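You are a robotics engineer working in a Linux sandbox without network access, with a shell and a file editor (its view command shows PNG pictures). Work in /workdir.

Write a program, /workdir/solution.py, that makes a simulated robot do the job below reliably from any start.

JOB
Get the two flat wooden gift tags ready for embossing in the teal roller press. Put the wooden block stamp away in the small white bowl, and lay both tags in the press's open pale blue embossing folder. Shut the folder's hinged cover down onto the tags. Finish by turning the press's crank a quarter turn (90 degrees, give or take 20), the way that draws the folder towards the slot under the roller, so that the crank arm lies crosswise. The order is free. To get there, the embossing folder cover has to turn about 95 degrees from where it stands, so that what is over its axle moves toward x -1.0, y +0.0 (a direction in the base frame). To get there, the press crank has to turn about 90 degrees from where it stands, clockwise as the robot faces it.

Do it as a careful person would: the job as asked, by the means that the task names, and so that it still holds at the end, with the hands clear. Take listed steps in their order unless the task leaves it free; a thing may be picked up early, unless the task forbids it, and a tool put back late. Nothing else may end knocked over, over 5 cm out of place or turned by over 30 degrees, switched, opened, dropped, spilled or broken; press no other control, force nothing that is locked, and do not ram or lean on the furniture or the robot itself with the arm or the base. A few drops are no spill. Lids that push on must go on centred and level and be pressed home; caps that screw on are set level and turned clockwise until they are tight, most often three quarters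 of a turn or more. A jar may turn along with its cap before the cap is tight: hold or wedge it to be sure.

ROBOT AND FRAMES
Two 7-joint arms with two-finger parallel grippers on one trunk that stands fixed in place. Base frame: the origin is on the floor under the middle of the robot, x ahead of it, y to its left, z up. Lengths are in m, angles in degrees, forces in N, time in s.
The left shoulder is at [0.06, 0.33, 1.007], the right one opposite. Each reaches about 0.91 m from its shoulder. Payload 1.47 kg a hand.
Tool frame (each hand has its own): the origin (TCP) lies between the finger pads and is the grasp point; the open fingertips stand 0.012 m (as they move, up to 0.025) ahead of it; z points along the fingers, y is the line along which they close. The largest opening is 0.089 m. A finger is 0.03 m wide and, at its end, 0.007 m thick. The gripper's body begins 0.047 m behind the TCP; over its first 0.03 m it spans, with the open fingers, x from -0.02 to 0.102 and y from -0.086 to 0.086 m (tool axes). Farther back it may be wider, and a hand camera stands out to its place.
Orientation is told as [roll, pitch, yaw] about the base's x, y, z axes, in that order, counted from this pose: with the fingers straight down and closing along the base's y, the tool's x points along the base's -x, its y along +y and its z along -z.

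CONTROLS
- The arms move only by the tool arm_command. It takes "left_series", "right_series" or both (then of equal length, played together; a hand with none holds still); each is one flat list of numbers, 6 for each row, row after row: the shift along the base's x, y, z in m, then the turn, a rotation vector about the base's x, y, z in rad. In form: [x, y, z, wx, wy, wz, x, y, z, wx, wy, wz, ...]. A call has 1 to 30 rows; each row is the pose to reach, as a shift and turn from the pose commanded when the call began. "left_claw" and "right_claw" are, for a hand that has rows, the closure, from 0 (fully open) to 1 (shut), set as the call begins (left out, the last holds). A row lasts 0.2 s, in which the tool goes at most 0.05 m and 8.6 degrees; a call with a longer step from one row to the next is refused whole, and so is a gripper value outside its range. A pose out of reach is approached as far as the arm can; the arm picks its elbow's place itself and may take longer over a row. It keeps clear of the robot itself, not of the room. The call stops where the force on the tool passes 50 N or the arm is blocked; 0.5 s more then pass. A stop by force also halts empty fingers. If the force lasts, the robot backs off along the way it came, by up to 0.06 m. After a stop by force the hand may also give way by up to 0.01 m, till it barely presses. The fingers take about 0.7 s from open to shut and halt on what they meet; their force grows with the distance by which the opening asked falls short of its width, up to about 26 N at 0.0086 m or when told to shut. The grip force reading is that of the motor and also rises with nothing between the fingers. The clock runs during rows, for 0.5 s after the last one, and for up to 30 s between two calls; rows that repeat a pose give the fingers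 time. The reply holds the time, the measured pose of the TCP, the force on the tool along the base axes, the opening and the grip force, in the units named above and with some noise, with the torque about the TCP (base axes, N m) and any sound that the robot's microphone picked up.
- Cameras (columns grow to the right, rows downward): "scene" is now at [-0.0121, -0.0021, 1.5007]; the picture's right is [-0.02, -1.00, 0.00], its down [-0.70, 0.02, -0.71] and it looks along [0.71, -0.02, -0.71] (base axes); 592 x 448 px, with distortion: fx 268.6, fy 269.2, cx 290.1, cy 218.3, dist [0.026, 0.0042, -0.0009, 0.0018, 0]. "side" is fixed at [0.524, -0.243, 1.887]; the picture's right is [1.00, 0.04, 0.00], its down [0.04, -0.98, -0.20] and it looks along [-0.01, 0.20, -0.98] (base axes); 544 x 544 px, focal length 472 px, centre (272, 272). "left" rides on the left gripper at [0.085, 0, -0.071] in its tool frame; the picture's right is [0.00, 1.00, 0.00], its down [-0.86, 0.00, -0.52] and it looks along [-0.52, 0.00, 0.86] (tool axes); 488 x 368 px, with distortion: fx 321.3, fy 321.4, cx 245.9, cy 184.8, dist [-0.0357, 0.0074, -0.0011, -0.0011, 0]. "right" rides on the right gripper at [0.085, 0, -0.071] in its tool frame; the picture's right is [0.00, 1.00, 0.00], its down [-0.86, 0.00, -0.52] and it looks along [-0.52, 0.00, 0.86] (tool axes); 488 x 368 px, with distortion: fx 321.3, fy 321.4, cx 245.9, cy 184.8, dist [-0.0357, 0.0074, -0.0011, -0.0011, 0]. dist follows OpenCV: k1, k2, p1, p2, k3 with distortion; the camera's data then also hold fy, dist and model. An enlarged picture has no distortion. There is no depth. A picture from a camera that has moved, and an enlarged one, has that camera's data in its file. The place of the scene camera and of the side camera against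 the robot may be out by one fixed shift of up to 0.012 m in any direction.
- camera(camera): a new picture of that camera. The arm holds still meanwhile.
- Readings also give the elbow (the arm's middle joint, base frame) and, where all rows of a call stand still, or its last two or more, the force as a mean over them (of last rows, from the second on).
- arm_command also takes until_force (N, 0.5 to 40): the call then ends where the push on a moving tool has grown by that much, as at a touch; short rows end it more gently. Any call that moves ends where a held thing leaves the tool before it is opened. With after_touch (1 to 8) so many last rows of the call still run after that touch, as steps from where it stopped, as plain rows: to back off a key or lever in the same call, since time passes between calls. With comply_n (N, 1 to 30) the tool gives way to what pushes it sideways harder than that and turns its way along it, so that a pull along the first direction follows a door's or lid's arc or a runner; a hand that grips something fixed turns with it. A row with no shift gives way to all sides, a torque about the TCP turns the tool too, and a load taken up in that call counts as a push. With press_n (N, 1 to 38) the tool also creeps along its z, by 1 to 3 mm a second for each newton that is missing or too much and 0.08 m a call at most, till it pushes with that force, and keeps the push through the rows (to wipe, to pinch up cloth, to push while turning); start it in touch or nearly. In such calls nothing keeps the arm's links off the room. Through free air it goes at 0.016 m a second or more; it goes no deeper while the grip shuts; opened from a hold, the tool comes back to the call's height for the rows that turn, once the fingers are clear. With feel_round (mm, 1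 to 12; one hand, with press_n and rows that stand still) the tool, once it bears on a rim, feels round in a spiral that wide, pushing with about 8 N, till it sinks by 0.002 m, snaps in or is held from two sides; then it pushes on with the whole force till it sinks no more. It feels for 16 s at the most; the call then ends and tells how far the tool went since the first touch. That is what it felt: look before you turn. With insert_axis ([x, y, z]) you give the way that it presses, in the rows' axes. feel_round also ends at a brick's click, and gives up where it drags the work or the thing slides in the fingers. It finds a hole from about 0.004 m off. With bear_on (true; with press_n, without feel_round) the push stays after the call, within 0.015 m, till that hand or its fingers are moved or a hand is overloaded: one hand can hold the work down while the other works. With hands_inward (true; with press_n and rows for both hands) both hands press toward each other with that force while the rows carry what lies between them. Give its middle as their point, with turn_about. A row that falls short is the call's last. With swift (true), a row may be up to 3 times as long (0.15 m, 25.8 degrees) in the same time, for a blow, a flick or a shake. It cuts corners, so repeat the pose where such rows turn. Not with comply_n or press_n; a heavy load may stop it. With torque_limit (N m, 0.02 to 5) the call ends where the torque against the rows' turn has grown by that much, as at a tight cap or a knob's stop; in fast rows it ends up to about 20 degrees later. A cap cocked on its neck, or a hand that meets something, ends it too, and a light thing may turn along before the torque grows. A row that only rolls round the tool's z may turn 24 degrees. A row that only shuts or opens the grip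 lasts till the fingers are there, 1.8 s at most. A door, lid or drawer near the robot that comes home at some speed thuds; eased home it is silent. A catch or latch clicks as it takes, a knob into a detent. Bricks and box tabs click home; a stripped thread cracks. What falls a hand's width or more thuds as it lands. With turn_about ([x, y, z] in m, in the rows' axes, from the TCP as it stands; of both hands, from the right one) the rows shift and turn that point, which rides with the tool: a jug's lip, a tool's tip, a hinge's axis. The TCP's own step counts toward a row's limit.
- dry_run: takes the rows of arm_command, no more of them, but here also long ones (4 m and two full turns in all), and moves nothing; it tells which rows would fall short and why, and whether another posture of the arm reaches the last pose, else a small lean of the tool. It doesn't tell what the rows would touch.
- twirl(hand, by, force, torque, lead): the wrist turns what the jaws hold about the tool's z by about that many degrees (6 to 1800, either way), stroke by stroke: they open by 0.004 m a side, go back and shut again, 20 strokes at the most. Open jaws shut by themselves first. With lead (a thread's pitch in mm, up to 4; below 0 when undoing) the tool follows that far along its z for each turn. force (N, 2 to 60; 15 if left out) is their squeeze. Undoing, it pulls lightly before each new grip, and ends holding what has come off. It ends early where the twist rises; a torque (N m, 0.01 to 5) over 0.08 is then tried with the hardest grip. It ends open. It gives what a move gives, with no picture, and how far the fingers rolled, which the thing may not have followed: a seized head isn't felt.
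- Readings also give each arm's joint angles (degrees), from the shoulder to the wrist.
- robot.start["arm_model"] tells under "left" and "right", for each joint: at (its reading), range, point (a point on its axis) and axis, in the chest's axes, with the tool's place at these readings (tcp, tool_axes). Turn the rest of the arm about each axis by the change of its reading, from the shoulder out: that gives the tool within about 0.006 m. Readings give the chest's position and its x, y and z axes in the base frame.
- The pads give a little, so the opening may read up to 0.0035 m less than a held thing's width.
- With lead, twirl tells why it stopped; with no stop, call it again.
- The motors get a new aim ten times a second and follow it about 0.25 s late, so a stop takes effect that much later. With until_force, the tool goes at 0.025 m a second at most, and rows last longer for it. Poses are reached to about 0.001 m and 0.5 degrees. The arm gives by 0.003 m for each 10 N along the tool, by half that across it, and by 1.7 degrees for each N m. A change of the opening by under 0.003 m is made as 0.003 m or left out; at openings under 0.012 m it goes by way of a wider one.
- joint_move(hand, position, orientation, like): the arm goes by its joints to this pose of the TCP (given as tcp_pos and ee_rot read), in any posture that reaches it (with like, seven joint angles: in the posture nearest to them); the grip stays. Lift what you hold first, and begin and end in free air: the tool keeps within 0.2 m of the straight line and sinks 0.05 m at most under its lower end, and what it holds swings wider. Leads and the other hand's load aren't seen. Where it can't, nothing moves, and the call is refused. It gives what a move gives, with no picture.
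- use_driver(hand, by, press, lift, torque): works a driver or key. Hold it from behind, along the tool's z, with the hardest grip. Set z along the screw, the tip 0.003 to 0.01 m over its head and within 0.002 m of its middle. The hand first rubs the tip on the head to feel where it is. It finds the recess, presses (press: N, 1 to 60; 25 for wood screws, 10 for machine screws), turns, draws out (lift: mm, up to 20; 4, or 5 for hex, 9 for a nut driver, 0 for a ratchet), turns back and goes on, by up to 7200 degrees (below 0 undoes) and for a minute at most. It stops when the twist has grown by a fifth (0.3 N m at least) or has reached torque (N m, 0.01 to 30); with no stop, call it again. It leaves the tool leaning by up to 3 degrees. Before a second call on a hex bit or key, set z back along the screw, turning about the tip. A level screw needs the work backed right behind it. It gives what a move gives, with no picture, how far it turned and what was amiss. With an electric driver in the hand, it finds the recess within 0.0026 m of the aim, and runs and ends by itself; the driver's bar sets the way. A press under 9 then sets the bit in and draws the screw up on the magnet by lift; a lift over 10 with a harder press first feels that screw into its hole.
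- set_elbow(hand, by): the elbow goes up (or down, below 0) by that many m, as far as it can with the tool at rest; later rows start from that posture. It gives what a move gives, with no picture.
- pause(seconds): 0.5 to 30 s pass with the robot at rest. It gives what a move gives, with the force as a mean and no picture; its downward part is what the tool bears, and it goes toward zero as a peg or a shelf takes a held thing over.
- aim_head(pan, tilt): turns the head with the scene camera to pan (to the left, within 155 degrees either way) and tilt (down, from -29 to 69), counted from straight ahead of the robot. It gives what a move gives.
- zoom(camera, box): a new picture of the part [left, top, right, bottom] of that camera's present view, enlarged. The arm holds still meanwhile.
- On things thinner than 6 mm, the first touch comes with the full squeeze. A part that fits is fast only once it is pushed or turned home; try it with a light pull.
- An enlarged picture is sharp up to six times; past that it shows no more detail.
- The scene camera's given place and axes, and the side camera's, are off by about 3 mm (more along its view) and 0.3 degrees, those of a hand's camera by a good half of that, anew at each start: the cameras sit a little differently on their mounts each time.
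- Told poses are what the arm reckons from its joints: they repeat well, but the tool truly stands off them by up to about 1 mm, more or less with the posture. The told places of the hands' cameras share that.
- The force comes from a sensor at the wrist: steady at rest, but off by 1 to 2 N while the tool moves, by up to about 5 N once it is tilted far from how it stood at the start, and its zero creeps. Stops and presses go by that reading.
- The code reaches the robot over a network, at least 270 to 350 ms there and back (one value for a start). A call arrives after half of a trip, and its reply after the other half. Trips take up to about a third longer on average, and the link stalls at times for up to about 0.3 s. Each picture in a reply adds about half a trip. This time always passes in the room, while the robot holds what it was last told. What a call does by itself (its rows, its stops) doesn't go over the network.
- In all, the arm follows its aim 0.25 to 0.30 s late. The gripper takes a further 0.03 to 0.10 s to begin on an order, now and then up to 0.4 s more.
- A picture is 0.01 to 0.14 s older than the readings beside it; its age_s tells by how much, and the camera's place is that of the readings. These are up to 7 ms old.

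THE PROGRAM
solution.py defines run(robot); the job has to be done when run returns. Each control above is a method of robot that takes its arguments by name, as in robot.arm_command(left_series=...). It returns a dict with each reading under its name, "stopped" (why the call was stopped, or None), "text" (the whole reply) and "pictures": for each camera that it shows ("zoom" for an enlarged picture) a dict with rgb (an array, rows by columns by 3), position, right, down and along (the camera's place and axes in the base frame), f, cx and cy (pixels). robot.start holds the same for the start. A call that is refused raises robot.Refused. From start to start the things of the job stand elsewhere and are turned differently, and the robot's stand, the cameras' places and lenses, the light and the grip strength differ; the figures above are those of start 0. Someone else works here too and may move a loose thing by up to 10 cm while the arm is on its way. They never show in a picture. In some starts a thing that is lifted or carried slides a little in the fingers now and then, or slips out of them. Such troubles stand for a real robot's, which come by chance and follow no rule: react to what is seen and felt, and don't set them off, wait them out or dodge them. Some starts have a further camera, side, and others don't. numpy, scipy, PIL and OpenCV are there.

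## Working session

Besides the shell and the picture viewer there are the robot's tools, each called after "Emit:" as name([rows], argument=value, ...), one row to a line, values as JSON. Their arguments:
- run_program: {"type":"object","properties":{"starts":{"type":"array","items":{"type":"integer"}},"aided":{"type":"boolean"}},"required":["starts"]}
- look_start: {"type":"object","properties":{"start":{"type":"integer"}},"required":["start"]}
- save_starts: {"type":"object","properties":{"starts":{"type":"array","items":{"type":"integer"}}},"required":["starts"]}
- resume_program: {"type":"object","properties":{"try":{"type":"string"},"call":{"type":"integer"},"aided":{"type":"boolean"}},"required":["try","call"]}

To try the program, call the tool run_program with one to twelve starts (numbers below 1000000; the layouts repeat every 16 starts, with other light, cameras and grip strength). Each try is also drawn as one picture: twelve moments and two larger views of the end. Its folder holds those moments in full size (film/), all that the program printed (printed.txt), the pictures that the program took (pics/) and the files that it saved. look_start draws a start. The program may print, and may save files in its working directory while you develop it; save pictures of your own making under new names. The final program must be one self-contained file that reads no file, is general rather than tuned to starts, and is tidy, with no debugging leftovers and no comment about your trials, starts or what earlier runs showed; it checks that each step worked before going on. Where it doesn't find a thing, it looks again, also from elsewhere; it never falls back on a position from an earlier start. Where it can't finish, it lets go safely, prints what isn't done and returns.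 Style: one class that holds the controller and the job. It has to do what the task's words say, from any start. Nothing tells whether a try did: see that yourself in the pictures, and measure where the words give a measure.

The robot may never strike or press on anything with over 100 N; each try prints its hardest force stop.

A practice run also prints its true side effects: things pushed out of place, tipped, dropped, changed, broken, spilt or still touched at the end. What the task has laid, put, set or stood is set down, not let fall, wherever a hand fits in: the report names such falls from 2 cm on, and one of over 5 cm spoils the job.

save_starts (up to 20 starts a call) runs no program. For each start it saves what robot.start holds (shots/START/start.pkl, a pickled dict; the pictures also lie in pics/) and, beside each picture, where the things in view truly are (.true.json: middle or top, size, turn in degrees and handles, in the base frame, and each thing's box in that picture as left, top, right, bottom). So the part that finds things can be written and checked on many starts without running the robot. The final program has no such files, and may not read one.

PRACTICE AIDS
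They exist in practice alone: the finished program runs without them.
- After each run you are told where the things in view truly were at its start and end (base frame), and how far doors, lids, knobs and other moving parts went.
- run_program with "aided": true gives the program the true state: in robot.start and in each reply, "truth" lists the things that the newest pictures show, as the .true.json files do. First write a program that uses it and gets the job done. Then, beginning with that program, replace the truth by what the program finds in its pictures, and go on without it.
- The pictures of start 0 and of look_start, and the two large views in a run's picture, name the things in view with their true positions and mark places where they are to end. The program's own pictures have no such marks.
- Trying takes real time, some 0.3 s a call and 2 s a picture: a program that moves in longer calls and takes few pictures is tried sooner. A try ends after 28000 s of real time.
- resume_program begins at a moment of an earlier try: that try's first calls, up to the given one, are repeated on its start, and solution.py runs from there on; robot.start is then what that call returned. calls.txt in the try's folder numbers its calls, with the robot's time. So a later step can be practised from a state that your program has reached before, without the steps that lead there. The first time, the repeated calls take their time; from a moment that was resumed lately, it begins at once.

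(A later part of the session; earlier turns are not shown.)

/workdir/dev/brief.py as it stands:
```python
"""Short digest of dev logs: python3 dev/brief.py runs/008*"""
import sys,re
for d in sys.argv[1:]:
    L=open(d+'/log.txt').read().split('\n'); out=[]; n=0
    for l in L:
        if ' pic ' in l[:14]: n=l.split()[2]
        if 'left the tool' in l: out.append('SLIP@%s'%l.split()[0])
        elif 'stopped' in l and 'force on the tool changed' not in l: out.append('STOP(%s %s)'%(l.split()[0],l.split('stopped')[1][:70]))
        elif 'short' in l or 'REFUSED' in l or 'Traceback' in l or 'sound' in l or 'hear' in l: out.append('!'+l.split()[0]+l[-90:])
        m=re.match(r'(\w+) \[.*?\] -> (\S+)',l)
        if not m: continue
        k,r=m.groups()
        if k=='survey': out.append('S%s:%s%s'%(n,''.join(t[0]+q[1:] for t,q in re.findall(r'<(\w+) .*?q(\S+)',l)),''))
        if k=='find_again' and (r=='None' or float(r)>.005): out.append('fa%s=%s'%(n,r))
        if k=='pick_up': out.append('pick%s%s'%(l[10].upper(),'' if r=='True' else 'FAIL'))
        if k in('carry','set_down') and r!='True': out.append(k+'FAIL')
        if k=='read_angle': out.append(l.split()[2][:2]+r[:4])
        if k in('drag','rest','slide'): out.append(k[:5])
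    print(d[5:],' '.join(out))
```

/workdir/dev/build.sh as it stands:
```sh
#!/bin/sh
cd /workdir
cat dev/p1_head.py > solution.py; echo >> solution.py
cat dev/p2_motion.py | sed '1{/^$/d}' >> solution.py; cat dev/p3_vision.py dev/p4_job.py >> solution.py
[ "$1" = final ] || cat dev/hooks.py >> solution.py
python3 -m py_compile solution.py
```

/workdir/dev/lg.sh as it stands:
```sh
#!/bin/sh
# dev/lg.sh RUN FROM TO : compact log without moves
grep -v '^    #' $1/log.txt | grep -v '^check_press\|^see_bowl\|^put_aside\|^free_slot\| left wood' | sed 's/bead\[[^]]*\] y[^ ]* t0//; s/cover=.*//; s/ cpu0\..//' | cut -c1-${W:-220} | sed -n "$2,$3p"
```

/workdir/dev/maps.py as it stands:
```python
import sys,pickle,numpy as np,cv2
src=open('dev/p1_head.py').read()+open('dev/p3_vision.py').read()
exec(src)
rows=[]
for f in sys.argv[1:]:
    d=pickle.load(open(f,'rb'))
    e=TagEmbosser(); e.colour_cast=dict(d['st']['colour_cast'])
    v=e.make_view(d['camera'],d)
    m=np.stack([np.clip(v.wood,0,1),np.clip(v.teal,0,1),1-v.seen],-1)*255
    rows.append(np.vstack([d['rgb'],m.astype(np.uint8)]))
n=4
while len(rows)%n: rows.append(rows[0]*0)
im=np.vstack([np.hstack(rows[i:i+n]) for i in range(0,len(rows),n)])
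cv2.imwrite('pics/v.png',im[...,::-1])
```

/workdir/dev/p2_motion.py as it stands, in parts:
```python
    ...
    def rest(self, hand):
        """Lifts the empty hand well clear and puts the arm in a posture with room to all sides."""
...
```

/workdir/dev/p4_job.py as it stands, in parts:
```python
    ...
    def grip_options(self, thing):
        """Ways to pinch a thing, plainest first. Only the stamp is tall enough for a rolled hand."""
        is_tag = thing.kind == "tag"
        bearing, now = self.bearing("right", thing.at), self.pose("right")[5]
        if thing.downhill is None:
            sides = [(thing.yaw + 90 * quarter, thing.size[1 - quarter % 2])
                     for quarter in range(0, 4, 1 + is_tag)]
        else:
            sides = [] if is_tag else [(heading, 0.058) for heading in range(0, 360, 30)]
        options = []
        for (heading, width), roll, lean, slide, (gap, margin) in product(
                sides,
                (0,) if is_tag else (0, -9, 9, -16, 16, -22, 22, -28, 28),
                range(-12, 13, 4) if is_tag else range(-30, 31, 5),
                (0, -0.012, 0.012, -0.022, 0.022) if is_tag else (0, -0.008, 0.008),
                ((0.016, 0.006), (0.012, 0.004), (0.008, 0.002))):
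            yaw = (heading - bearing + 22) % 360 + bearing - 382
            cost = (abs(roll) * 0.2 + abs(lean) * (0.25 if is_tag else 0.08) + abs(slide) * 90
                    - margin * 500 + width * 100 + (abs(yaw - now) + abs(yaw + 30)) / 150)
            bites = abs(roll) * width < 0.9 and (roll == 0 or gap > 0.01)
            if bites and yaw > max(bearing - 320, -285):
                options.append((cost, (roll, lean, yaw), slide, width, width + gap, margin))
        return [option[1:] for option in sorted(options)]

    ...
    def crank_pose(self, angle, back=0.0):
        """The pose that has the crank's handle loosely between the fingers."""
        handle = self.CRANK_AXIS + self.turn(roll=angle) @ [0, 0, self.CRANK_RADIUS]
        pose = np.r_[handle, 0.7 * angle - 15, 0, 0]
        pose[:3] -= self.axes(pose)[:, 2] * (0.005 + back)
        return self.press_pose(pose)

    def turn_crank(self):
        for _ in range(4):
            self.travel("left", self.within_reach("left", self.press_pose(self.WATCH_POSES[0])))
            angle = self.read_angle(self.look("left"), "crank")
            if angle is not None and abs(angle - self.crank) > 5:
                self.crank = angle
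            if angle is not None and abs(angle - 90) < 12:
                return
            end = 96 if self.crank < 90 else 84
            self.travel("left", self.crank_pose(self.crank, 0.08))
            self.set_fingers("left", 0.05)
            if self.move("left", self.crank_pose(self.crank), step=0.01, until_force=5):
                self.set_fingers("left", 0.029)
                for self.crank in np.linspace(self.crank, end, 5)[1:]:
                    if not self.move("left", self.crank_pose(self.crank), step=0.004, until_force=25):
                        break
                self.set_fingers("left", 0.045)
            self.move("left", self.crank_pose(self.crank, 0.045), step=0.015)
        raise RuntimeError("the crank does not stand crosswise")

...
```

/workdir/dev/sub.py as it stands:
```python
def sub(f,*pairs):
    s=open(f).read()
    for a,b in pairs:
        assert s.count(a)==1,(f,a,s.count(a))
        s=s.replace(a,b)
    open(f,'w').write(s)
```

Emit:
run_program(starts=[14,0,5,6,7,13], aided=true)

```text
start 14: the program ran to its end; ended at 357 s after 183 calls; force stops 0; side effects: none; picture: runs/016_start14/film.png
truly, at the start (base frame, m): wood block stamp middle [0.598, 0.085, 0.819], turned -90.0 degrees; bead dish middle [0.534, -0.266, 0.776], turned 127.0 degrees; plywood gift tag middle [0.613, -0.073, 0.761], turned -55.0 degrees; embossing folder top [0.608, 0.085, 0.806], turned -90.0 degrees; plywood gift tag middle [0.498, -0.132, 0.761], turned 71.0 degrees; embossing folder cover middle [0.68, 0.085, 0.876], turned to 95.0 degrees (shut 0.0, open 99.0); press crank middle [0.484, 0.2, 0.863], turned to 0.0 degrees (shut 0.0, open 360.0)
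truly, at the end (base frame, m): wood block stamp middle [0.533, -0.269, 0.777], turned -107.0 degrees; bead dish middle [0.534, -0.266, 0.776], turned 127.0 degrees; plywood gift tag middle [0.602, 0.124, 0.808], turned 0.0 degrees; embossing folder top [0.608, 0.099, 0.806], turned -90.0 degrees; plywood gift tag middle [0.603, 0.053, 0.807], turned -180.0 degrees; embossing folder cover middle [0.607, 0.099, 0.813], turned to 3.7 degrees (shut 0.0, open 99.0); press crank middle [0.484, 0.168, 0.83], turned to 90.9 degrees (shut 0.0, open 360.0); press roller middle [0.61, 0.2, 0.831], turned to 41.6 degrees (shut 0.0, open 360.0); embossing press middle [0.61, 0.2, 0.819], turned -90.0 degrees; press bed middle [0.61, 0.099, 0.8], slid to 0.0145 (shut 0.0, open 0.23); punch plunger middle [0.759, 0.42, 0.8], slid to -0.0 (shut 0.0, open 0.016); silicone mat middle [0.817, -0.384, 0.761], its own corners [[0.724, -0.334, 0.761], [0.767, -0.477, 0.761], [0.91, -0.433, 0.761], [0.866, -0.29, 0.761]], 100% lying open; punch lever middle [0.791, 0.42, 0.808], turned to -9.0 degrees (shut -9.0, open 2.0); printed backing paper middle [0.815, -0.448, 0.764], its own corners [[0.768, -0.439, 0.77], [0.769, -0.508, 0.761], [0.863, -0.506, 0.76], [0.862, -0.438, 0.77]], 77% lying open; red and green acetate leaf middle [0.78, -0.517, 0.761], its own corners [[0.755, -0.493, 0.761], [0.756, -0.542, 0.761], [0.807, -0.536, 0.761], [0.811, -0.498, 0.761]], 100% lying open; crinkled foil piece middle [0.833, -0.336, 0.762], its own corners [[0.773, -0.281, 0.76], [0.8, -0.393, 0.764], [0.894, -0.389, 0.764], [0.866, -0.265, 0.761]], 100% lying open
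truly, parts that move: embossing folder cover turns from 0 (shut) to 99 (open) degrees: 95 at the start, 3.6 to 95.2 on the way, 3.7 at the end; press crank turns from 0 (shut) to 360 (open) degrees: 0 at the start, 0 to 90.9 on the way, 90.9 at the end; press roller turns from 0 (shut) to 360 (open) degrees: 0 at the start, 0 to 41.6 on the way, 41.6 at the end; press bed slides from 0 (shut) to 230 (open) mm: 0 at the start, 0 to 14.5 on the way, 14.5 at the end; punch plunger slides from 0 (shut) to 16 (open) mm: -0 at the start, -0 to -0 on the way, -0 at the end; punch lever turns from -9 (shut) to 2 (open) degrees: -9 at the start, -9 to -9 on the way, -9 at the end
Done: stamp in the bowl, tags under the cover, crank crosswise.
clock 356.6 pics 51 calls 183

start 0: the program ran to its end; ended at 221 s after 111 calls; force stops 0; side effects: none; picture: runs/016_start0/film.png
truly, at the start (base frame, m): wood block stamp middle [0.598, 0.035, 0.819], turned -90.0 degrees; bead dish middle [0.635, -0.44, 0.776], turned 100.0 degrees; plywood gift tag middle [0.474, -0.276, 0.761], turned 121.0 degrees; embossing folder top [0.608, 0.035, 0.806], turned -90.0 degrees; plywood gift tag middle [0.597, -0.171, 0.761], turned 161.0 degrees; embossing folder cover middle [0.68, 0.035, 0.876], turned to 95.0 degrees (shut 0.0, open 99.0); press crank middle [0.484, 0.15, 0.863], turned to 0.0 degrees (shut 0.0, open 360.0); press roller middle [0.61, 0.15, 0.831], turned to 0.0 degrees (shut 0.0, open 360.0); embossing press middle [0.61, 0.15, 0.819], turned -90.0 degrees; press bed middle [0.61, 0.035, 0.8], slid to 0.0 (shut 0.0, open 0.23)
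truly, at the end (base frame, m): wood block stamp middle [0.634, -0.439, 0.777], turned -90.0 degrees; bead dish middle [0.635, -0.44, 0.776], turned 100.0 degrees; plywood gift tag middle [0.603, -0.001, 0.807], turned -180.0 degrees; embossing folder top [0.608, 0.049, 0.806], turned -90.0 degrees; plywood gift tag middle [0.604, 0.07, 0.807], turned -180.0 degrees; embossing folder cover middle [0.607, 0.049, 0.813], turned to 3.8 degrees (shut 0.0, open 99.0); press crank middle [0.484, 0.118, 0.83], turned to 91.6 degrees (shut 0.0, open 360.0); press roller middle [0.61, 0.15, 0.831], turned to 41.9 degrees (shut 0.0, open 360.0); embossing press middle [0.61, 0.15, 0.819], turned -90.0 degrees; press bed middle [0.61, 0.049, 0.8], slid to 0.0146 (shut 0.0, open 0.23); punch plunger middle [0.759, 0.37, 0.8], slid to -0.0 (shut 0.0, open 0.016); punch lever middle [0.791, 0.37, 0.808], turned to -9.0 degrees (shut -9.0, open 2.0); silicone mat middle [0.817, -0.434, 0.761], its own corners [[0.724, -0.384, 0.761], [0.767, -0.527, 0.761], [0.91, -0.483, 0.761], [0.866, -0.34, 0.761]], 100% lying open; crinkled foil piece middle [0.833, -0.386, 0.762], its own corners [[0.773, -0.331, 0.76], [0.8, -0.443, 0.764], [0.894, -0.439, 0.764], [0.866, -0.315, 0.761]], 100% lying open; white backing paper middle [0.845, -0.392, 0.763], its own corners [[0.784, -0.33, 0.761], [0.83, -0.422, 0.778], [0.905, -0.457, 0.767], [0.872, -0.31, 0.761]], 95% lying open; printed backing paper middle [0.815, -0.498, 0.764], its own corners [[0.768, -0.489, 0.77], [0.769, -0.558, 0.761], [0.863, -0.556, 0.76], [0.862, -0.488, 0.77]], 77% lying open
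truly, parts that move: embossing folder cover turns from 0 (shut) to 99 (open) degrees: 95 at the start, 3.8 to 95.1 on the way, 3.8 at the end; press crank turns from 0 (shut) to 360 (open) degrees: 0 at the start, 0 to 91.6 on the way, 91.6 at the end; press roller turns from 0 (shut) to 360 (open) degrees: 0 at the start, 0 to 41.9 on the way, 41.9 at the end; press bed slides from 0 (shut) to 230 (open) mm: 0 at the start, 0 to 14.6 on the way, 14.6 at the end; punch plunger slides from 0 (shut) to 16 (open) mm: -0 at the start, -0 to -0 on the way, -0 at the end; punch lever turns from -9 (shut) to 2 (open) degrees: -9 at the start, -9 to -9 on the way, -9 at the end
Done: stamp in the bowl, tags under the cover, crank crosswise.
clock 220.0 pics 33 calls 111

start 5: the program ran to its end; ended at 292 s after 141 calls; force stops 0; side effects: none; picture: runs/016_start5/film.png
truly, at the start (base frame, m): wood block stamp middle [0.648, 0.035, 0.819], turned -90.0 degrees; bead dish middle [0.622, -0.457, 0.776], turned -34.0 degrees; plywood gift tag middle [0.666, -0.127, 0.761], turned -84.0 degrees; embossing folder top [0.658, 0.035, 0.806], turned -90.0 degrees; plywood gift tag middle [0.576, -0.186, 0.761], turned 98.0 degrees; embossing folder cover middle [0.73, 0.035, 0.876], turned to 95.0 degrees (shut 0.0, open 99.0); press crank middle [0.534, 0.15, 0.863], turned to 0.0 degrees (shut 0.0, open 360.0); press roller middle [0.66, 0.15, 0.831], turned to 0.0 degrees (shut 0.0, open 360.0)
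truly, at the end (base frame, m): wood block stamp middle [0.622, -0.46, 0.777], turned -113.0 degrees; bead dish middle [0.622, -0.457, 0.776], turned -34.0 degrees; plywood gift tag middle [0.649, 0.07, 0.808], turned 0.0 degrees; embossing folder top [0.658, 0.05, 0.806], turned -90.0 degrees; plywood gift tag middle [0.65, -0.001, 0.807], turned -180.0 degrees; embossing folder cover middle [0.657, 0.05, 0.812], turned to 3.3 degrees (shut 0.0, open 99.0); press crank middle [0.534, 0.118, 0.83], turned to 92.0 degrees (shut 0.0, open 360.0); press roller middle [0.66, 0.15, 0.831], turned to 42.1 degrees (shut 0.0, open 360.0); embossing press middle [0.66, 0.15, 0.819], turned -90.0 degrees; press bed middle [0.66, 0.05, 0.8], slid to 0.0147 (shut 0.0, open 0.23); punch lever middle [0.841, 0.37, 0.808], turned to -9.0 degrees (shut -9.0, open 2.0); circle punch middle [0.841, 0.37, 0.784], turned -90.0 degrees
truly, parts that move: embossing folder cover turns from 0 (shut) to 99 (open) degrees: 95 at the start, 3.2 to 95.1 on the way, 3.3 at the end; press crank turns from 0 (shut) to 360 (open) degrees: 0 at the start, 0 to 92 on the way, 92 at the end; press roller turns from 0 (shut) to 360 (open) degrees: 0 at the start, 0 to 42.1 on the way, 42.1 at the end; press bed slides from 0 (shut) to 230 (open) mm: 0 at the start, 0 to 14.7 on the way, 14.7 at the end; punch plunger slides from 0 (shut) to 16 (open) mm: -0 at the start, -0 to -0 on the way, -0 at the end; punch lever turns from -9 (shut) to 2 (open) degrees: -9 at the start, -9 to -9 on the way, -9 at the end
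Done: stamp in the bowl, tags under the cover, crank crosswise.
clock 291.3 pics 43 calls 141

start 6: the program ran to its end; ended at 361 s after 171 calls; force stops 0; side effects: none; picture: runs/016_start6/film.png
truly, at the start (base frame, m): wood block stamp middle [0.648, 0.035, 0.819], turned -90.0 degrees; bead dish middle [0.641, -0.341, 0.776], turned 177.0 degrees; plywood gift tag middle [0.698, -0.134, 0.761], turned -119.0 degrees; embossing folder top [0.658, 0.035, 0.806], turned -90.0 degrees; plywood gift tag middle [0.589, -0.194, 0.761], turned 76.0 degrees; embossing folder cover middle [0.73, 0.035, 0.876], turned to 95.0 degrees (shut 0.0, open 99.0); press crank middle [0.534, 0.15, 0.863], turned to 0.0 degrees (shut 0.0, open 360.0)
truly, at the end (base frame, m): wood block stamp middle [0.639, -0.343, 0.777], turned -131.0 degrees; bead dish middle [0.641, -0.341, 0.776], turned 177.0 degrees; plywood gift tag middle [0.649, 0.071, 0.807], turned 0.0 degrees; embossing folder top [0.658, 0.049, 0.806], turned -90.0 degrees; plywood gift tag middle [0.651, 0.003, 0.807], turned 180.0 degrees; embossing folder cover middle [0.657, 0.049, 0.812], turned to 3.3 degrees (shut 0.0, open 99.0); press crank middle [0.534, 0.118, 0.831], turned to 89.5 degrees (shut 0.0, open 360.0); press roller middle [0.66, 0.15, 0.831], turned to 40.9 degrees (shut 0.0, open 360.0); embossing press middle [0.66, 0.15, 0.819], turned -90.0 degrees; press bed middle [0.66, 0.049, 0.8], slid to 0.0143 (shut 0.0, open 0.23); punch lever middle [0.841, 0.37, 0.808], turned to -9.0 degrees (shut -9.0, open 2.0); circle punch middle [0.841, 0.37, 0.784], turned -90.0 degrees
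truly, parts that move: embossing folder cover turns from 0 (shut) to 99 (open) degrees: 95 at the start, 3.3 to 95.1 on the way, 3.3 at the end; press crank turns from 0 (shut) to 360 (open) degrees: 0 at the start, 0 to 89.5 on the way, 89.5 at the end; press roller turns from 0 (shut) to 360 (open) degrees: 0 at the start, 0 to 40.9 on the way, 40.9 at the end; press bed slides from 0 (shut) to 230 (open) mm: 0 at the start, 0 to 14.3 on the way, 14.3 at the end; punch plunger slides from 0 (shut) to 16 (open) mm: -0 at the start, -0 to -0 on the way, -0 at the end; punch lever turns from -9 (shut) to 2 (open) degrees: -9 at the start, -9 to -9 on the way, -9 at the end
Done: stamp in the bowl, tags under the cover, crank crosswise.
clock 360.3 pics 46 calls 171

start 7: the program ran to its end; ended at 239 s after 124 calls; force stops 0; side effects: none; picture: runs/016_start7/film.png
truly, at the start (base frame, m): wood block stamp middle [0.648, -0.015, 0.819], turned -90.0 degrees; bead dish middle [0.606, -0.356, 0.776], turned 151.0 degrees; plywood gift tag middle [0.717, -0.185, 0.761], turned -4.0 degrees; embossing folder top [0.658, -0.015, 0.806], turned -90.0 degrees; plywood gift tag middle [0.559, -0.176, 0.761], turned 88.0 degrees; embossing folder cover middle [0.73, -0.015, 0.876], turned to 95.0 degrees (shut 0.0, open 99.0); press crank middle [0.534, 0.1, 0.863], turned to 0.0 degrees (shut 0.0, open 360.0)
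truly, at the end (base frame, m): wood block stamp middle [0.606, -0.359, 0.777], turned -90.0 degrees; bead dish middle [0.606, -0.356, 0.776], turned 151.0 degrees; plywood gift tag middle [0.652, -0.051, 0.807], turned -180.0 degrees; embossing folder top [0.658, -0.001, 0.806], turned -90.0 degrees; plywood gift tag middle [0.651, 0.02, 0.807], turned 180.0 degrees; embossing folder cover middle [0.657, -0.001, 0.813], turned to 3.5 degrees (shut 0.0, open 99.0); press crank middle [0.534, 0.068, 0.83], turned to 91.3 degrees (shut 0.0, open 360.0); press roller middle [0.66, 0.1, 0.831], turned to 41.8 degrees (shut 0.0, open 360.0); embossing press middle [0.66, 0.1, 0.819], turned -90.0 degrees; press bed middle [0.66, -0.001, 0.8], slid to 0.0146 (shut 0.0, open 0.23); punch lever middle [0.841, 0.32, 0.808], turned to -9.0 degrees (shut -9.0, open 2.0); circle punch middle [0.841, 0.32, 0.784], turned -90.0 degrees
truly, parts that move: embossing folder cover turns from 0 (shut) to 99 (open) degrees: 95 at the start, 3.5 to 95.1 on the way, 3.5 at the end; press crank turns from 0 (shut) to 360 (open) degrees: 0 at the start, 0 to 91.3 on the way, 91.3 at the end; press roller turns from 0 (shut) to 360 (open) degrees: 0 at the start, 0 to 41.8 on the way, 41.8 at the end; press bed slides from 0 (shut) to 230 (open) mm: 0 at the start, 0 to 14.6 on the way, 14.6 at the end; punch plunger slides from 0 (shut) to 16 (open) mm: -0 at the start, -0 to -0 on the way, -0 at the end; punch lever turns from -9 (shut) to 2 (open) degrees: -9 at the start, -9 to -9 on the way, -9 at the end
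Done: stamp in the bowl, tags under the cover, crank crosswise.
clock 238.9 pics 34 calls 124

start 13: the program ran to its end; ended at 320 s after 161 calls; force stops 0; side effects: none; picture: runs/016_start13/film.png
truly, at the start (base frame, m): wood block stamp middle [0.648, 0.035, 0.819], turned -90.0 degrees; bead dish middle [0.562, -0.467, 0.776], turned -28.0 degrees; plywood gift tag middle [0.692, -0.117, 0.761], turned 148.0 degrees; embossing folder top [0.658, 0.035, 0.806], turned -90.0 degrees; plywood gift tag middle [0.585, -0.142, 0.761], turned 18.0 degrees; embossing folder cover middle [0.73, 0.035, 0.876], turned to 95.0 degrees (shut 0.0, open 99.0); press crank middle [0.534, 0.15, 0.863], turned to 0.0 degrees (shut 0.0, open 360.0); press roller middle [0.66, 0.15, 0.831], turned to 0.0 degrees (shut 0.0, open 360.0)
truly, at the end (base frame, m): wood block stamp middle [0.56, -0.472, 0.778], turned -89.0 degrees; bead dish middle [0.562, -0.468, 0.776], turned -28.0 degrees; plywood gift tag middle [0.649, -0.004, 0.807], turned 180.0 degrees; embossing folder top [0.658, 0.049, 0.806], turned -90.0 degrees; plywood gift tag middle [0.65, 0.07, 0.807], turned -180.0 degrees; embossing folder cover middle [0.657, 0.049, 0.812], turned to 3.3 degrees (shut 0.0, open 99.0); press crank middle [0.534, 0.118, 0.83], turned to 91.2 degrees (shut 0.0, open 360.0); press roller middle [0.66, 0.15, 0.831], turned to 41.7 degrees (shut 0.0, open 360.0); embossing press middle [0.66, 0.15, 0.819], turned -90.0 degrees; press bed middle [0.66, 0.049, 0.8], slid to 0.0146 (shut 0.0, open 0.23); punch plunger middle [0.809, 0.37, 0.8], slid to -0.0 (shut 0.0, open 0.016); punch lever middle [0.841, 0.37, 0.808], turned to -9.0 degrees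 (shut -9.0, open 2.0); circle punch middle [0.841, 0.37, 0.784], turned -90.0 degrees
truly, parts that move: embossing folder cover turns from 0 (shut) to 99 (open) degrees: 95 at the start, 3.3 to 95.1 on the way, 3.3 at the end; press crank turns from 0 (shut) to 360 (open) degrees: 0 at the start, 0 to 91.2 on the way, 91.2 at the end; press roller turns from 0 (shut) to 360 (open) degrees: 0 at the start, 0 to 41.7 on the way, 41.7 at the end; press bed slides from 0 (shut) to 230 (open) mm: 0 at the start, 0 to 14.6 on the way, 14.6 at the end; punch lever turns from -9 (shut) to 2 (open) degrees: -9 at the start, -9 to -9 on the way, -9 at the end; punch plunger slides from 0 (shut) to 16 (open) mm: -0 at the start, -0 to -0 on the way, -0 at the end
Done: stamp in the bowl, tags under the cover, crank crosswise.
clock 319.5 pics 46 calls 161
```

```bash
cd /workdir && python3 dev/brief.py runs/016*
```

```text
016_start0 rest S6:s.00t.00t.00 pickS S13:t.00s.00t.99 pickT S20:t.00s.99t.00 pickT S27:t.00t.00s.00 co96.0 rest co5.00 cr0.00 cr84.0
016_start13 rest S5:s.00t.00t.00 pickS S13:t.00t.00s.00 pickT SLIP@#48 carryFAIL S25:s.00t.81t.79 fa26=0.0053 pickT S32:t.00t.00s.00 pickT S39:t.00t.00s.00 co95.0 rest co5.00 cr-1.0 !#142row 4 (row 4: joint 1 at its end (1 is at the shoulder); short by 0.004 m and 3.0 degrees) !#144row 1 (row 1: joint 1 at its end (1 is at the shoulder); short by 0.014 m and 3.0 degrees) rest cr47.0 cr85.0
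016_start14 rest S5:s.00t.00t.00 fa6=0.0054 pickS SLIP@#20 carryFAIL S10:t.00s.00t.00 fa11=0.0067 fa12=0.0669 pickS S17:t.00t.00s.00 fa18=0.0051 pickS S23:t.00t.00s.00 pickT S29:t.00t.00s.00 pickT SLIP@#107 carryFAIL S34:t.00t.00s.00 pickT SLIP@#126 carryFAIL S39:t.00t.00s.00 pickT S45:t.00t.00s.00 co95.0 rest co5.00 cr0.00 cr81.0
016_start5 rest S5:s.00t.99t.00 fa7=None pickSFAIL S10:t.00t.00s.99 pickS S16:t.00t.00s.00 pickS S23:t.00t.00s.00 pickT S30:t.00t.00s.00 pickT S37:t.00t.00s.00 co92.0 rest co4.00 cr-1.0 cr94.0
016_start6 rest S5:s.00t.00t.00 fa7=None pickSFAIL S10:t.00s.00t.00 pickS S16:t.00t.00s.00 pickS S22:t.00t.00s.94 SLIP@#76 pickTFAIL S27:t.00t.00s.93 pickT S33:t.00t.00s.90 pickT S39:t.00t.00s.93 co95.0 rest co4.00 cr0.00 !#152row 4 (row 4: joint 1 at its end (1 is at the shoulder); short by 0.003 m and 2.0 degrees) !#154row 1 (row 1: joint 1 at its end (1 is at the shoulder); short by 0.014 m and 3.0 degrees) rest cr44.0 cr82.0
016_start7 rest S5:s.00t.00t.00 pickS S11:t.00t.00s.00 pickT S17:t.00t.00s.00 pickT SLIP@#66 carryFAIL S22:t.00t.00s.00 pickT S28:t.00t.00s.00 co92.0 rest co4.00 cr-1.0 cr91.0
```

View /workdir/runs/016_start14/film.png

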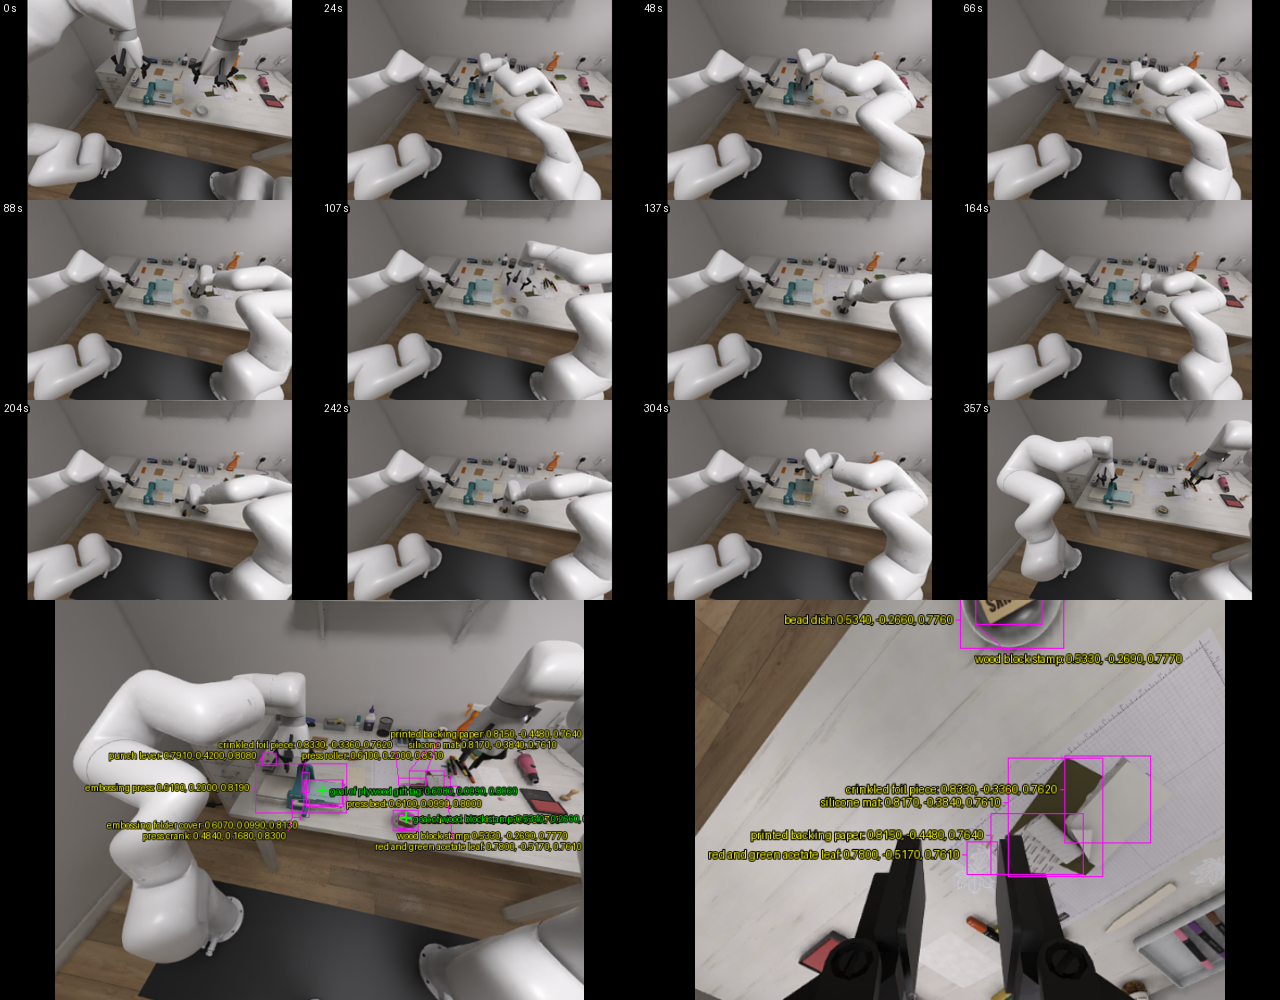

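```bash
cd /workdir && grep ' l n' runs/016_start13/log.txt | cut -c1-170; echo; grep ' l n' runs/016_start5/log.txt | cut -c1-170 | head -8; echo; grep -n '#7[0-8] ' runs/016_start6/log.txt | cut -c1-260; dev/lg.sh runs/016_start6 8 14
```

```text
    #2 4.9 l n8 [0.5573, 0.1399, 1.0295] [-0.2, 12.1, 4.7] F [-0.2, 0.1, 0.0] op 0.0889 J [42, 23, -32, 77, 16, 93, -164] 
    #4 8.7 l n12 [0.461, 0.2479, 1.0608] [-33.6, -7.9, 20.1] F [-0.1, -0.1, -0.2] op 0.0889 J [39, -35, -34, 138, 9, 49, -159] 
    #133 264.3 l n12 [0.5591, 0.1387, 1.0295] [0.0, 12.0, 5.0] F [0.1, 0.0, -0.3] op 0.0889 J [44, 24, -34, 76, 17, 94, -164] 
    #135 267.2 l n7 [0.5135, 0.1707, 0.9621] [-14.9, -0.2, 0.0] F [0.0, -0.3, -0.2] op 0.0889 J [48, 0, -34, 119, 16, 57, -175] 
    #136 269.0 l n3 [0.5137, 0.1707, 0.9623] [-14.8, -0.2, 0.0] F [0.0, -0.2, -0.2] op 0.0507 J [48, 0, -34, 119, 16, 58, -175] 
    #137 273.9 l n8 [0.515, 0.1504, 0.8841] [-15.4, 0.2, 0.0] F [0.4, 0.0, -0.2] op 0.0507 J [127, -20, -107, 125, -7, 43, -157] 
    #138 275.6 l n3 [0.515, 0.1502, 0.8843] [-15.4, 0.2, 0.0] F [0.1, -0.1, 0.0] op 0.0289 J [127, -20, -107, 125, -7, 43, -157] 
    #139 277.7 l n6 [0.5147, 0.1291, 0.8812] [1.8, 0.3, -0.1] F [-0.3, 0.8, -0.1] op 0.0291 J [149, -21, -120, 116, -23, 55, -138] 
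    #140 279.9 l n6 [0.5137, 0.1095, 0.8693] [18.9, -0.4, 0.0] F [-0.4, 0.1, -0.3] op 0.0289 J [165, -32, -124, 105, -42, 75, -121] 
    #141 281.9 l n6 [0.5146, 0.0989, 0.8494] [35.3, 0.3, -0.1] F [0.1, 0.5, 0.7] op 0.0291 J [175, -51, -118, 90, -60, 100, -111] 
    #142 283.6 l n6 [0.5141, 0.0979, 0.8383] [43.5, 0.0, 0.1] F [0.3, 0.0, -0.1] op 0.0289 J [175, -80, -91, 83, -90, 132, -105]  left hand out of reach, approached as fa
    #143 285.4 l n3 [0.5142, 0.0978, 0.8385] [43.6, -0.1, 0.1] F [0.1, -0.1, -0.2] op 0.046 J [175, -80, -91, 83, -90, 132, -105] 
    #144 286.5 l n3 [0.5142, 0.0979, 0.8385] [43.6, -0.1, 0.1] F [0.0, -0.1, -0.2] op 0.046 J [175, -80, -91, 83, -90, 132, -105]  left hand out of reach, approached as f
    #145 289.6 l n11 [0.5595, 0.139, 1.0293] [0.3, 12.2, 4.8] F [0.0, -0.1, -0.2] op 0.046 J [157, -76, -62, 70, -72, 126, -115] 
    #146 290.6 l n1 [0.5593, 0.1396, 1.0591] [0.4, 12.2, 4.8] F [0.3, -0.1, -0.1] op 0.046 J [159, -72, -62, 64, -71, 128, -117] 
    #147 294.4 l n0 [0.5598, 0.3002, 1.0999] [0.2, -0.1, 20.0] F [-0.1, 0.2, -0.2] op 0.046 J [17, 5, -15, 89, 1, 85, -157] 
    #148 296.7 l n7 [0.5588, 0.1382, 1.0294] [-0.2, 12.0, 5.0] F [0.1, 0.4, 0.6] op 0.046 J [23, 21, -6, 77, 6, 92, -157] 
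    #150 299.5 l n7 [0.5147, 0.0866, 0.9456] [17.7, 0.1, -0.2] F [-0.1, -0.1, -0.2] op 0.046 J [37, 17, -3, 97, -14, 75, -141] 
    #151 301.2 l n3 [0.5147, 0.0868, 0.9456] [17.7, 0.1, -0.2] F [0.0, 0.1, -0.3] op 0.0507 J [37, 17, -3, 97, -14, 75, -141] 
    #152 305.3 l n9 [0.5148, 0.1109, 0.8685] [18.2, 0.1, 0.4] F [0.1, 0.1, -0.1] op 0.0507 J [37, 20, -6, 107, -14, 63, -140] 
    #153 306.9 l n3 [0.5148, 0.1108, 0.8686] [18.2, 0.1, 0.3] F [0.3, 0.3, -0.2] op 0.0289 J [37, 20, -6, 107, -14, 63, -140] 
    #154 308.4 l n3 [0.5143, 0.1041, 0.8608] [26.4, -0.1, -0.2] F [-0.2, 1.1, 0.0] op 0.0291 J [40, 25, -6, 101, -20, 69, -135] 
    #155 309.9 l n3 [0.5137, 0.0981, 0.8503] [34.8, -0.1, -0.1] F [-0.1, 0.8, 0.0] op 0.0291 J [44, 31, -6, 95, -24, 76, -131] 
    #156 311.5 l n3 [0.5142, 0.0953, 0.8387] [44.1, 0.1, 0.0] F [0.2, 0.0, -0.1] op 0.0289 J [47, 39, -7, 87, -27, 84, -129] 
    #157 312.9 l n3 [0.5152, 0.0955, 0.8288] [52.1, 0.1, 0.2] F [0.0, 1.5, -0.3] op 0.0289 J [49, 46, -8, 81, -29, 91, -128] 
    #158 314.6 l n3 [0.5151, 0.0956, 0.8285] [52.1, 0.1, 0.2] F [0.2, 0.1, -0.2] op 0.046 J [49, 46, -8, 81, -29, 91, -128] 
    #159 316.3 l n4 [0.5136, 0.0604, 0.8556] [52.1, 0.1, -0.4] F [0.0, 0.1, -0.5] op 0.046 J [51, 48, -7, 72, -29, 98, -130] 
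    #160 319.5 l n12 [0.5596, 0.1387, 1.0291] [-0.1, 11.9, 5.3] F [0.4, 0.1, -0.4] op 0.046 J [23, 21, -6, 77, 6, 92, -157] 

    #2 5.5 l n8 [0.556, 0.1393, 1.0297] [0.1, 12.0, 5.1] F [0.0, 0.0, -0.1] op 0.0888 J [46, 24, -37, 77, 17, 94, -165] 
    #4 9.3 l n12 [0.4586, 0.2489, 1.0603] [-34.2, -8.2, 19.7] F [0.7, 0.0, 0.4] op 0.0888 J [43, -38, -37, 139, 5, 49, -157] 
    #128 265.4 l n12 [0.5585, 0.139, 1.0293] [0.0, 11.9, 4.9] F [-0.1, -0.4, -0.1] op 0.0888 J [48, 25, -40, 77, 19, 94, -166] 
    #130 268.4 l n7 [0.5129, 0.1712, 0.964] [-15.1, 0.4, 0.2] F [0.0, 0.0, 0.1] op 0.0888 J [54, 0, -41, 119, 17, 58, -175] 
    #131 270.4 l n3 [0.5131, 0.1705, 0.964] [-15.0, 0.4, 0.1] F [0.2, -0.3, 0.2] op 0.0507 J [54, 0, -41, 119, 17, 58, -175] 
    #132 274.5 l n9 [0.5137, 0.1501, 0.8854] [-15.1, 0.0, 0.1] F [0.3, -0.2, 0.4] op 0.0507 J [0, 6, 17, 125, 17, 45, -175] 
    #133 276.3 l n3 [0.5137, 0.1503, 0.8856] [-15.1, 0.0, 0.1] F [0.2, -0.2, 0.4] op 0.0288 J [0, 6, 17, 125, 17, 45, -175] 
    #134 278.4 l n6 [0.5139, 0.1287, 0.8815] [1.9, -0.3, 0.2] F [0.5, 0.8, 0.0] op 0.0291 J [8, 11, 16, 117, -6, 51, -150] 

111:    #70 146.3 r n3 [0.6867, -0.1521, 0.8609] [0.1, 4.1, -118.7] F [0.2, 0.0, 0.0] op 0.072 J [38, 44, -34, 78, 30, 63, -62] 
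112:    #71 150.1 r n14 [0.6874, -0.1524, 0.7956] [0.1, 4.1, -118.7] F [0.2, 0.2, -0.3] op 0.072 J [38, 49, -33, 80, 33, 56, -64] 
113:  #72 pic 24 right wood[0.639, -0.343, 0.777] y-131.0 t0 bead[0.641, -0.341, 0.776] y177.0 t0 plyw[0.698, -0.134, 0.761] y-119.0 t0 plyw[0.589, -0.194, 0.761] y76.0 t0 cover=95.1 crank=0.0
116:    #73 151.9 r n1 [0.688, -0.1526, 0.789] [-0.4, 3.8, -118.7] F [0.1, 0.0, -0.3] op 0.072 J [37, 50, -32, 79, 33, 56, -64] 
117:    #74 154.6 r n8 [0.6873, -0.1533, 0.7789] [0.1, 4.1, -119.2] F [-0.2, -0.4, 0.5] op 0.072 J [37, 51, -32, 81, 34, 54, -64] STOP
118:    #75 155.7 r n1 [0.6873, -0.1533, 0.7821] [0.1, 4.1, -119.2] F [0.0, -0.3, -0.1] op 0.072 J [37, 50, -32, 81, 34, 54, -64] 
119:    #76 157.5 r n3 [0.689, -0.1533, 0.7882] [0.4, 4.3, -119.1] F [0.1, -0.1, 0.1] op 0.0 J [37, 50, -32, 81, 33, 54, -64] STOP stopped in row 3 (right hand): the held thing left the tool; the commanded pose is now the measured one
120:    #77 159.6 r n3 [0.6893, -0.1534, 0.7886] [0.5, 4.4, -119.1] F [0.0, 0.0, 0.2] op 0.0728 J [37, 50, -32, 81, 33, 54, -64] 
121:    #78 161.3 r n4 [0.6891, -0.1534, 0.8182] [0.5, 4.4, -119.1] F [0.0, -0.2, 0.1] op 0.0728 J [38, 47, -33, 80, 31, 57, -63] 
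  #15 pic 7 right wood[0.68, -0.017, 0.819] y-91.0 t0  plyw[0.698, -0.134, 0.761] y-119.0 t0 plyw[0.589, -0.194, 0.761] y76.0 t0 
find_again [<stamp [0.6478 0.0384 0.8245] y90 q1.00 h0.019>] -> None
approach [<stamp [0.6478 0.0384 0.8245] y90 q1.00 h0.019>] -> None
pick_up [<stamp [0.6478 0.0384 0.8245] y90 q1.00 h0.019>] -> False held=None
  #19 pic 9 right wood[0.68, -0.017, 0.819] y-91.0 t0  plyw[0.698, -0.134, 0.761] y-119.0 t0 plyw[0.589, -0.194, 0.761] y76.0 t0 
  #21 pic 10 right wood[0.68, -0.017, 0.819] y-91.0 t0  plyw[0.698, -0.134, 0.761] y-119.0 t0 plyw[0.589, -0.194, 0.761] y76.0 t0 
survey [] -> None bowl=[0.6393, -0.3362, 0.7945] things=[<tag [ 0.5883 -0.1919  0.763 ] y76 q1.00 h0.003>, <stamp [ 0.6754 -0.0143  0.8245] y88 q1.00 h0.019>, <tag [ 0.6973 -0.1323  0.763 ] y242 q1.00 h0.003>] cpu2.1
```

```bash
cd /workdir && sed -n '122,150p' runs/016_start6/log.txt | cut -c1-200 | grep -v '^see_b\|^check_p'; python3 dev/maps.py runs/016_start6/v24.pkl runs/016_start6/v29.pkl runs/016_start13/v25.pkl runs/016_start13/v26.pkl
```

```text
pick_up [<tag [ 0.6985 -0.1324  0.763 ] y241 q1.00 h0.003>] -> False held=None cpu0.1
put_aside [] -> None cpu0.0
  #79 pic 25 left wood[0.639, -0.343, 0.777] y-131.0 t0 bead[0.641, -0.341, 0.776] y177.0 t0 plyw[0.711, -0.139, 0.761] y-122.0 t0 plyw[0.589, -0.194, 0.761] y76.0 t0 cover=95.1 crank=0.0
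    #80 166.9 r n20 [0.6031, 0.0319, 0.9805] [-0.2, -7.9, -14.0] F [0.1, 0.2, -0.2] op 0.0728 J [48, 34, -19, 70, 5, 71, -134] 
    #81 168.6 r n3 [0.6033, 0.0315, 0.9805] [-0.2, -7.9, -14.1] F [0.0, 0.1, -0.1] op 0.0888 J [48, 34, -19, 70, 5, 71, -134] 
  #82 pic 26 right wood[0.639, -0.343, 0.777] y-131.0 t0 bead[0.641, -0.341, 0.776] y177.0 t0 plyw[0.711, -0.139, 0.761] y-122.0 t0 plyw[0.589, -0.194, 0.761] y76.0 t0 cover=95.1 crank=0.0
    #83 172.6 r n8 [0.6094, -0.1986, 1.0078] [0.4, 14.8, -30.4] F [0.2, 0.0, 0.3] op 0.0888 J [24, 30, -22, 70, 19, 93, -146] 
  #84 pic 27 right wood[0.639, -0.343, 0.777] y-131.0 t0 bead[0.641, -0.341, 0.776] y177.0 t0 plyw[0.711, -0.139, 0.761] y-122.0 t0 plyw[0.589, -0.194, 0.761] y76.0 t0 cover=95.1 crank=0.0
survey [] -> None bowl=[0.6408, -0.3384, 0.7945] things=[<tag [ 0.5883 -0.192   0.763 ] y76 q1.00 h0.003>, <tag [ 0.7102 -0.1371  0.763 ] y238 q1.00 h0.003>, <stamp [ 0.6373 -0.3387  0.7825] y48 q0.93
free_slot [] -> [-0.008, -0.093, 0.046] cpu0.0
    #85 179.2 r n18 [0.7104, -0.1363, 0.8594] [-0.3, 0.3, -121.7] F [0.2, -0.2, -0.1] op 0.0888 J [36, 54, -36, 61, 30, 72, -55] 
    #86 180.9 r n3 [0.7104, -0.1363, 0.8595] [-0.3, 0.3, -121.7] F [0.0, 0.1, 0.0] op 0.0728 J [36, 54, -36, 61, 30, 72, -55] 
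  #87 pic 28 right wood[0.639, -0.343, 0.777] y-131.0 t0 bead[0.641, -0.341, 0.776] y177.0 t0 plyw[0.711, -0.139, 0.761] y-122.0 t0 plyw[0.589, -0.194, 0.761] y76.0 t0 cover=95.1 crank=0.0
find_again [<tag [ 0.7113 -0.1367  0.763 ] y238 q1.00 h0.003>] -> 0.0012 cpu0.0
    #88 184.9 r n13 [0.7115, -0.1373, 0.7945] [0.0, -0.1, -121.8] F [-0.1, -0.3, 0.1] op 0.0728 J [35, 58, -33, 64, 31, 65, -55] 
  #89 pic 29 right wood[0.639, -0.343, 0.777] y-131.0 t0 bead[0.641, -0.341, 0.776] y177.0 t0 plyw[0.711, -0.139, 0.761] y-122.0 t0 plyw[0.589, -0.194, 0.761] y76.0 t0 cover=95.1 crank=0.0
find_again [<tag [ 0.7114 -0.137   0.763 ] y238 q1.00 h0.003>] -> 0.0004 cpu0.0
approach [<tag [ 0.7114 -0.137   0.763 ] y238 q1.00 h0.003>] -> {'pose': '[0.7114, -0.137, 0.7799, 0.0, 0.0, -121.7812]', 'opening': '0.0720', 'width': '0.0560'} cpu0.1
    #90 186.8 r n1 [0.7112, -0.1364, 0.7891] [0.1, 0.0, -121.8] F [0.2, -0.1, 0.4] op 0.0728 J [35, 58, -33, 64, 31, 64, -55] 
    #91 189.5 r n9 [0.7115, -0.1375, 0.7775] [0.0, -0.1, -121.7] F [0.5, -0.3, 0.6] op 0.0728 J [35, 59, -32, 64, 31, 63, -56] STOP
    #92 190.6 r n1 [0.7115, -0.1374, 0.781] [0.1, -0.1, -121.7] F [0.1, 0.1, -0.1] op 0.0728 J [35, 59, -32, 64, 31, 64, -55] 
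    #93 192.6 r n3 [0.7116, -0.1375, 0.7818] [0.0, 0.0, -121.7] F [0.4, 0.1, 2.2] op 0.056 J [35, 59, -32, 64, 31, 64, -55] 
pick_up [<tag [ 0.7114 -0.137   0.7612] y238 q1.00 h0.003>] -> True held=<held c[0.0003 0.     0.0206] w0.0560> cpu0.1
free_slot [] -> [-0.008, -0.093, 0.046] cpu0.0
plan_laying [[-0.008, -0.093, 0.046]] -> [0.6482, 0.0571, 0.8294, 0.0, -2.0, -0.1997] cpu0.0
    #94 197.7 r n20 [0.7117, -0.1378, 0.8998] [0.0, -0.1, -121.7] F [0.2, 0.1, -0.4] op 0.056 J [33, 52, -33, 56, 26, 77, -52] 
    #95 203.0 r n22 [0.6537, -0.0741, 0.8425] [0.0, -0.6, -2.4] F [0.0, -0.3, -0.3] op 0.056 J [33, 42, -14, 78, 10, 60, -160] 
```

View /workdir/pics/v.png

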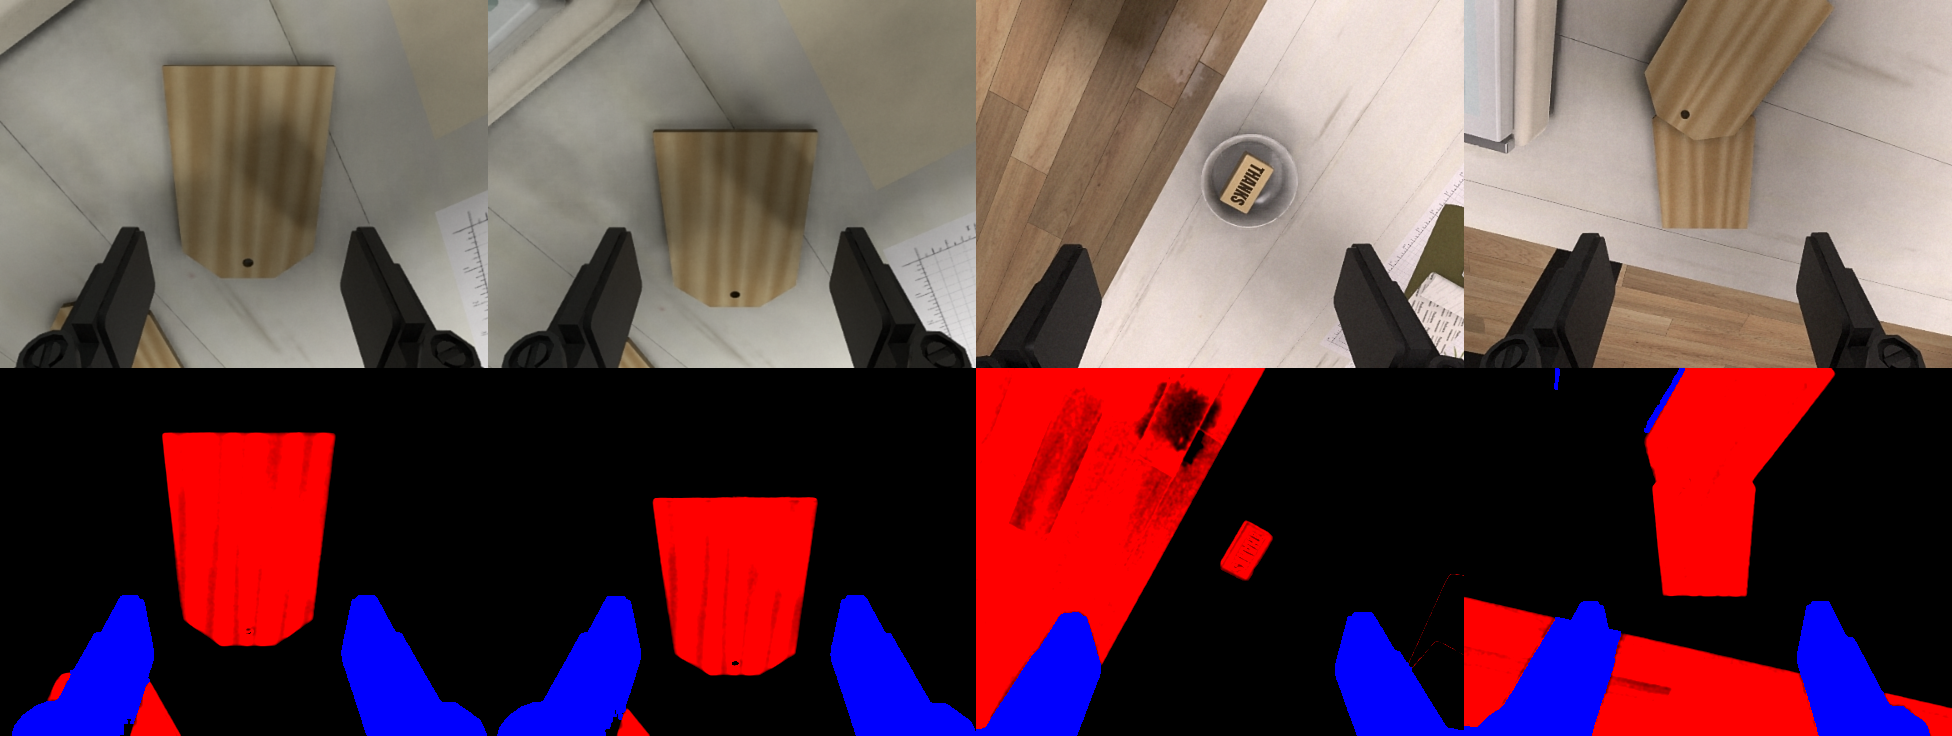

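```bash
cd /workdir && python3 - <<'E'
import sys; sys.path.insert(0,'dev')
from sub import sub
sub('dev/p4_job.py',
("""            bites = abs(roll) * width < 0.9 and (roll == 0 or gap > 0.01)
            if bites and yaw > max(bearing - 320, -285):
""","""            on_chamfer = slide * np.cos(np.radians(heading - thing.yaw)) > 0.013
            bites = abs(roll) * width < 0.9 and (roll == 0 or gap > 0.01) and not on_chamfer
            if bites and yaw > max(bearing - 320, -285):
"""),
("0.7 * angle - 15, 0, 0]","0.54 * angle, 0, 0]"),
("""    def turn_crank(self):
        for _ in range(4):
""","""    def turn_crank(self):
        self.rest("left")
        for _ in range(4):
"""))
E
dev/build.sh
```

```text
(no output)
```

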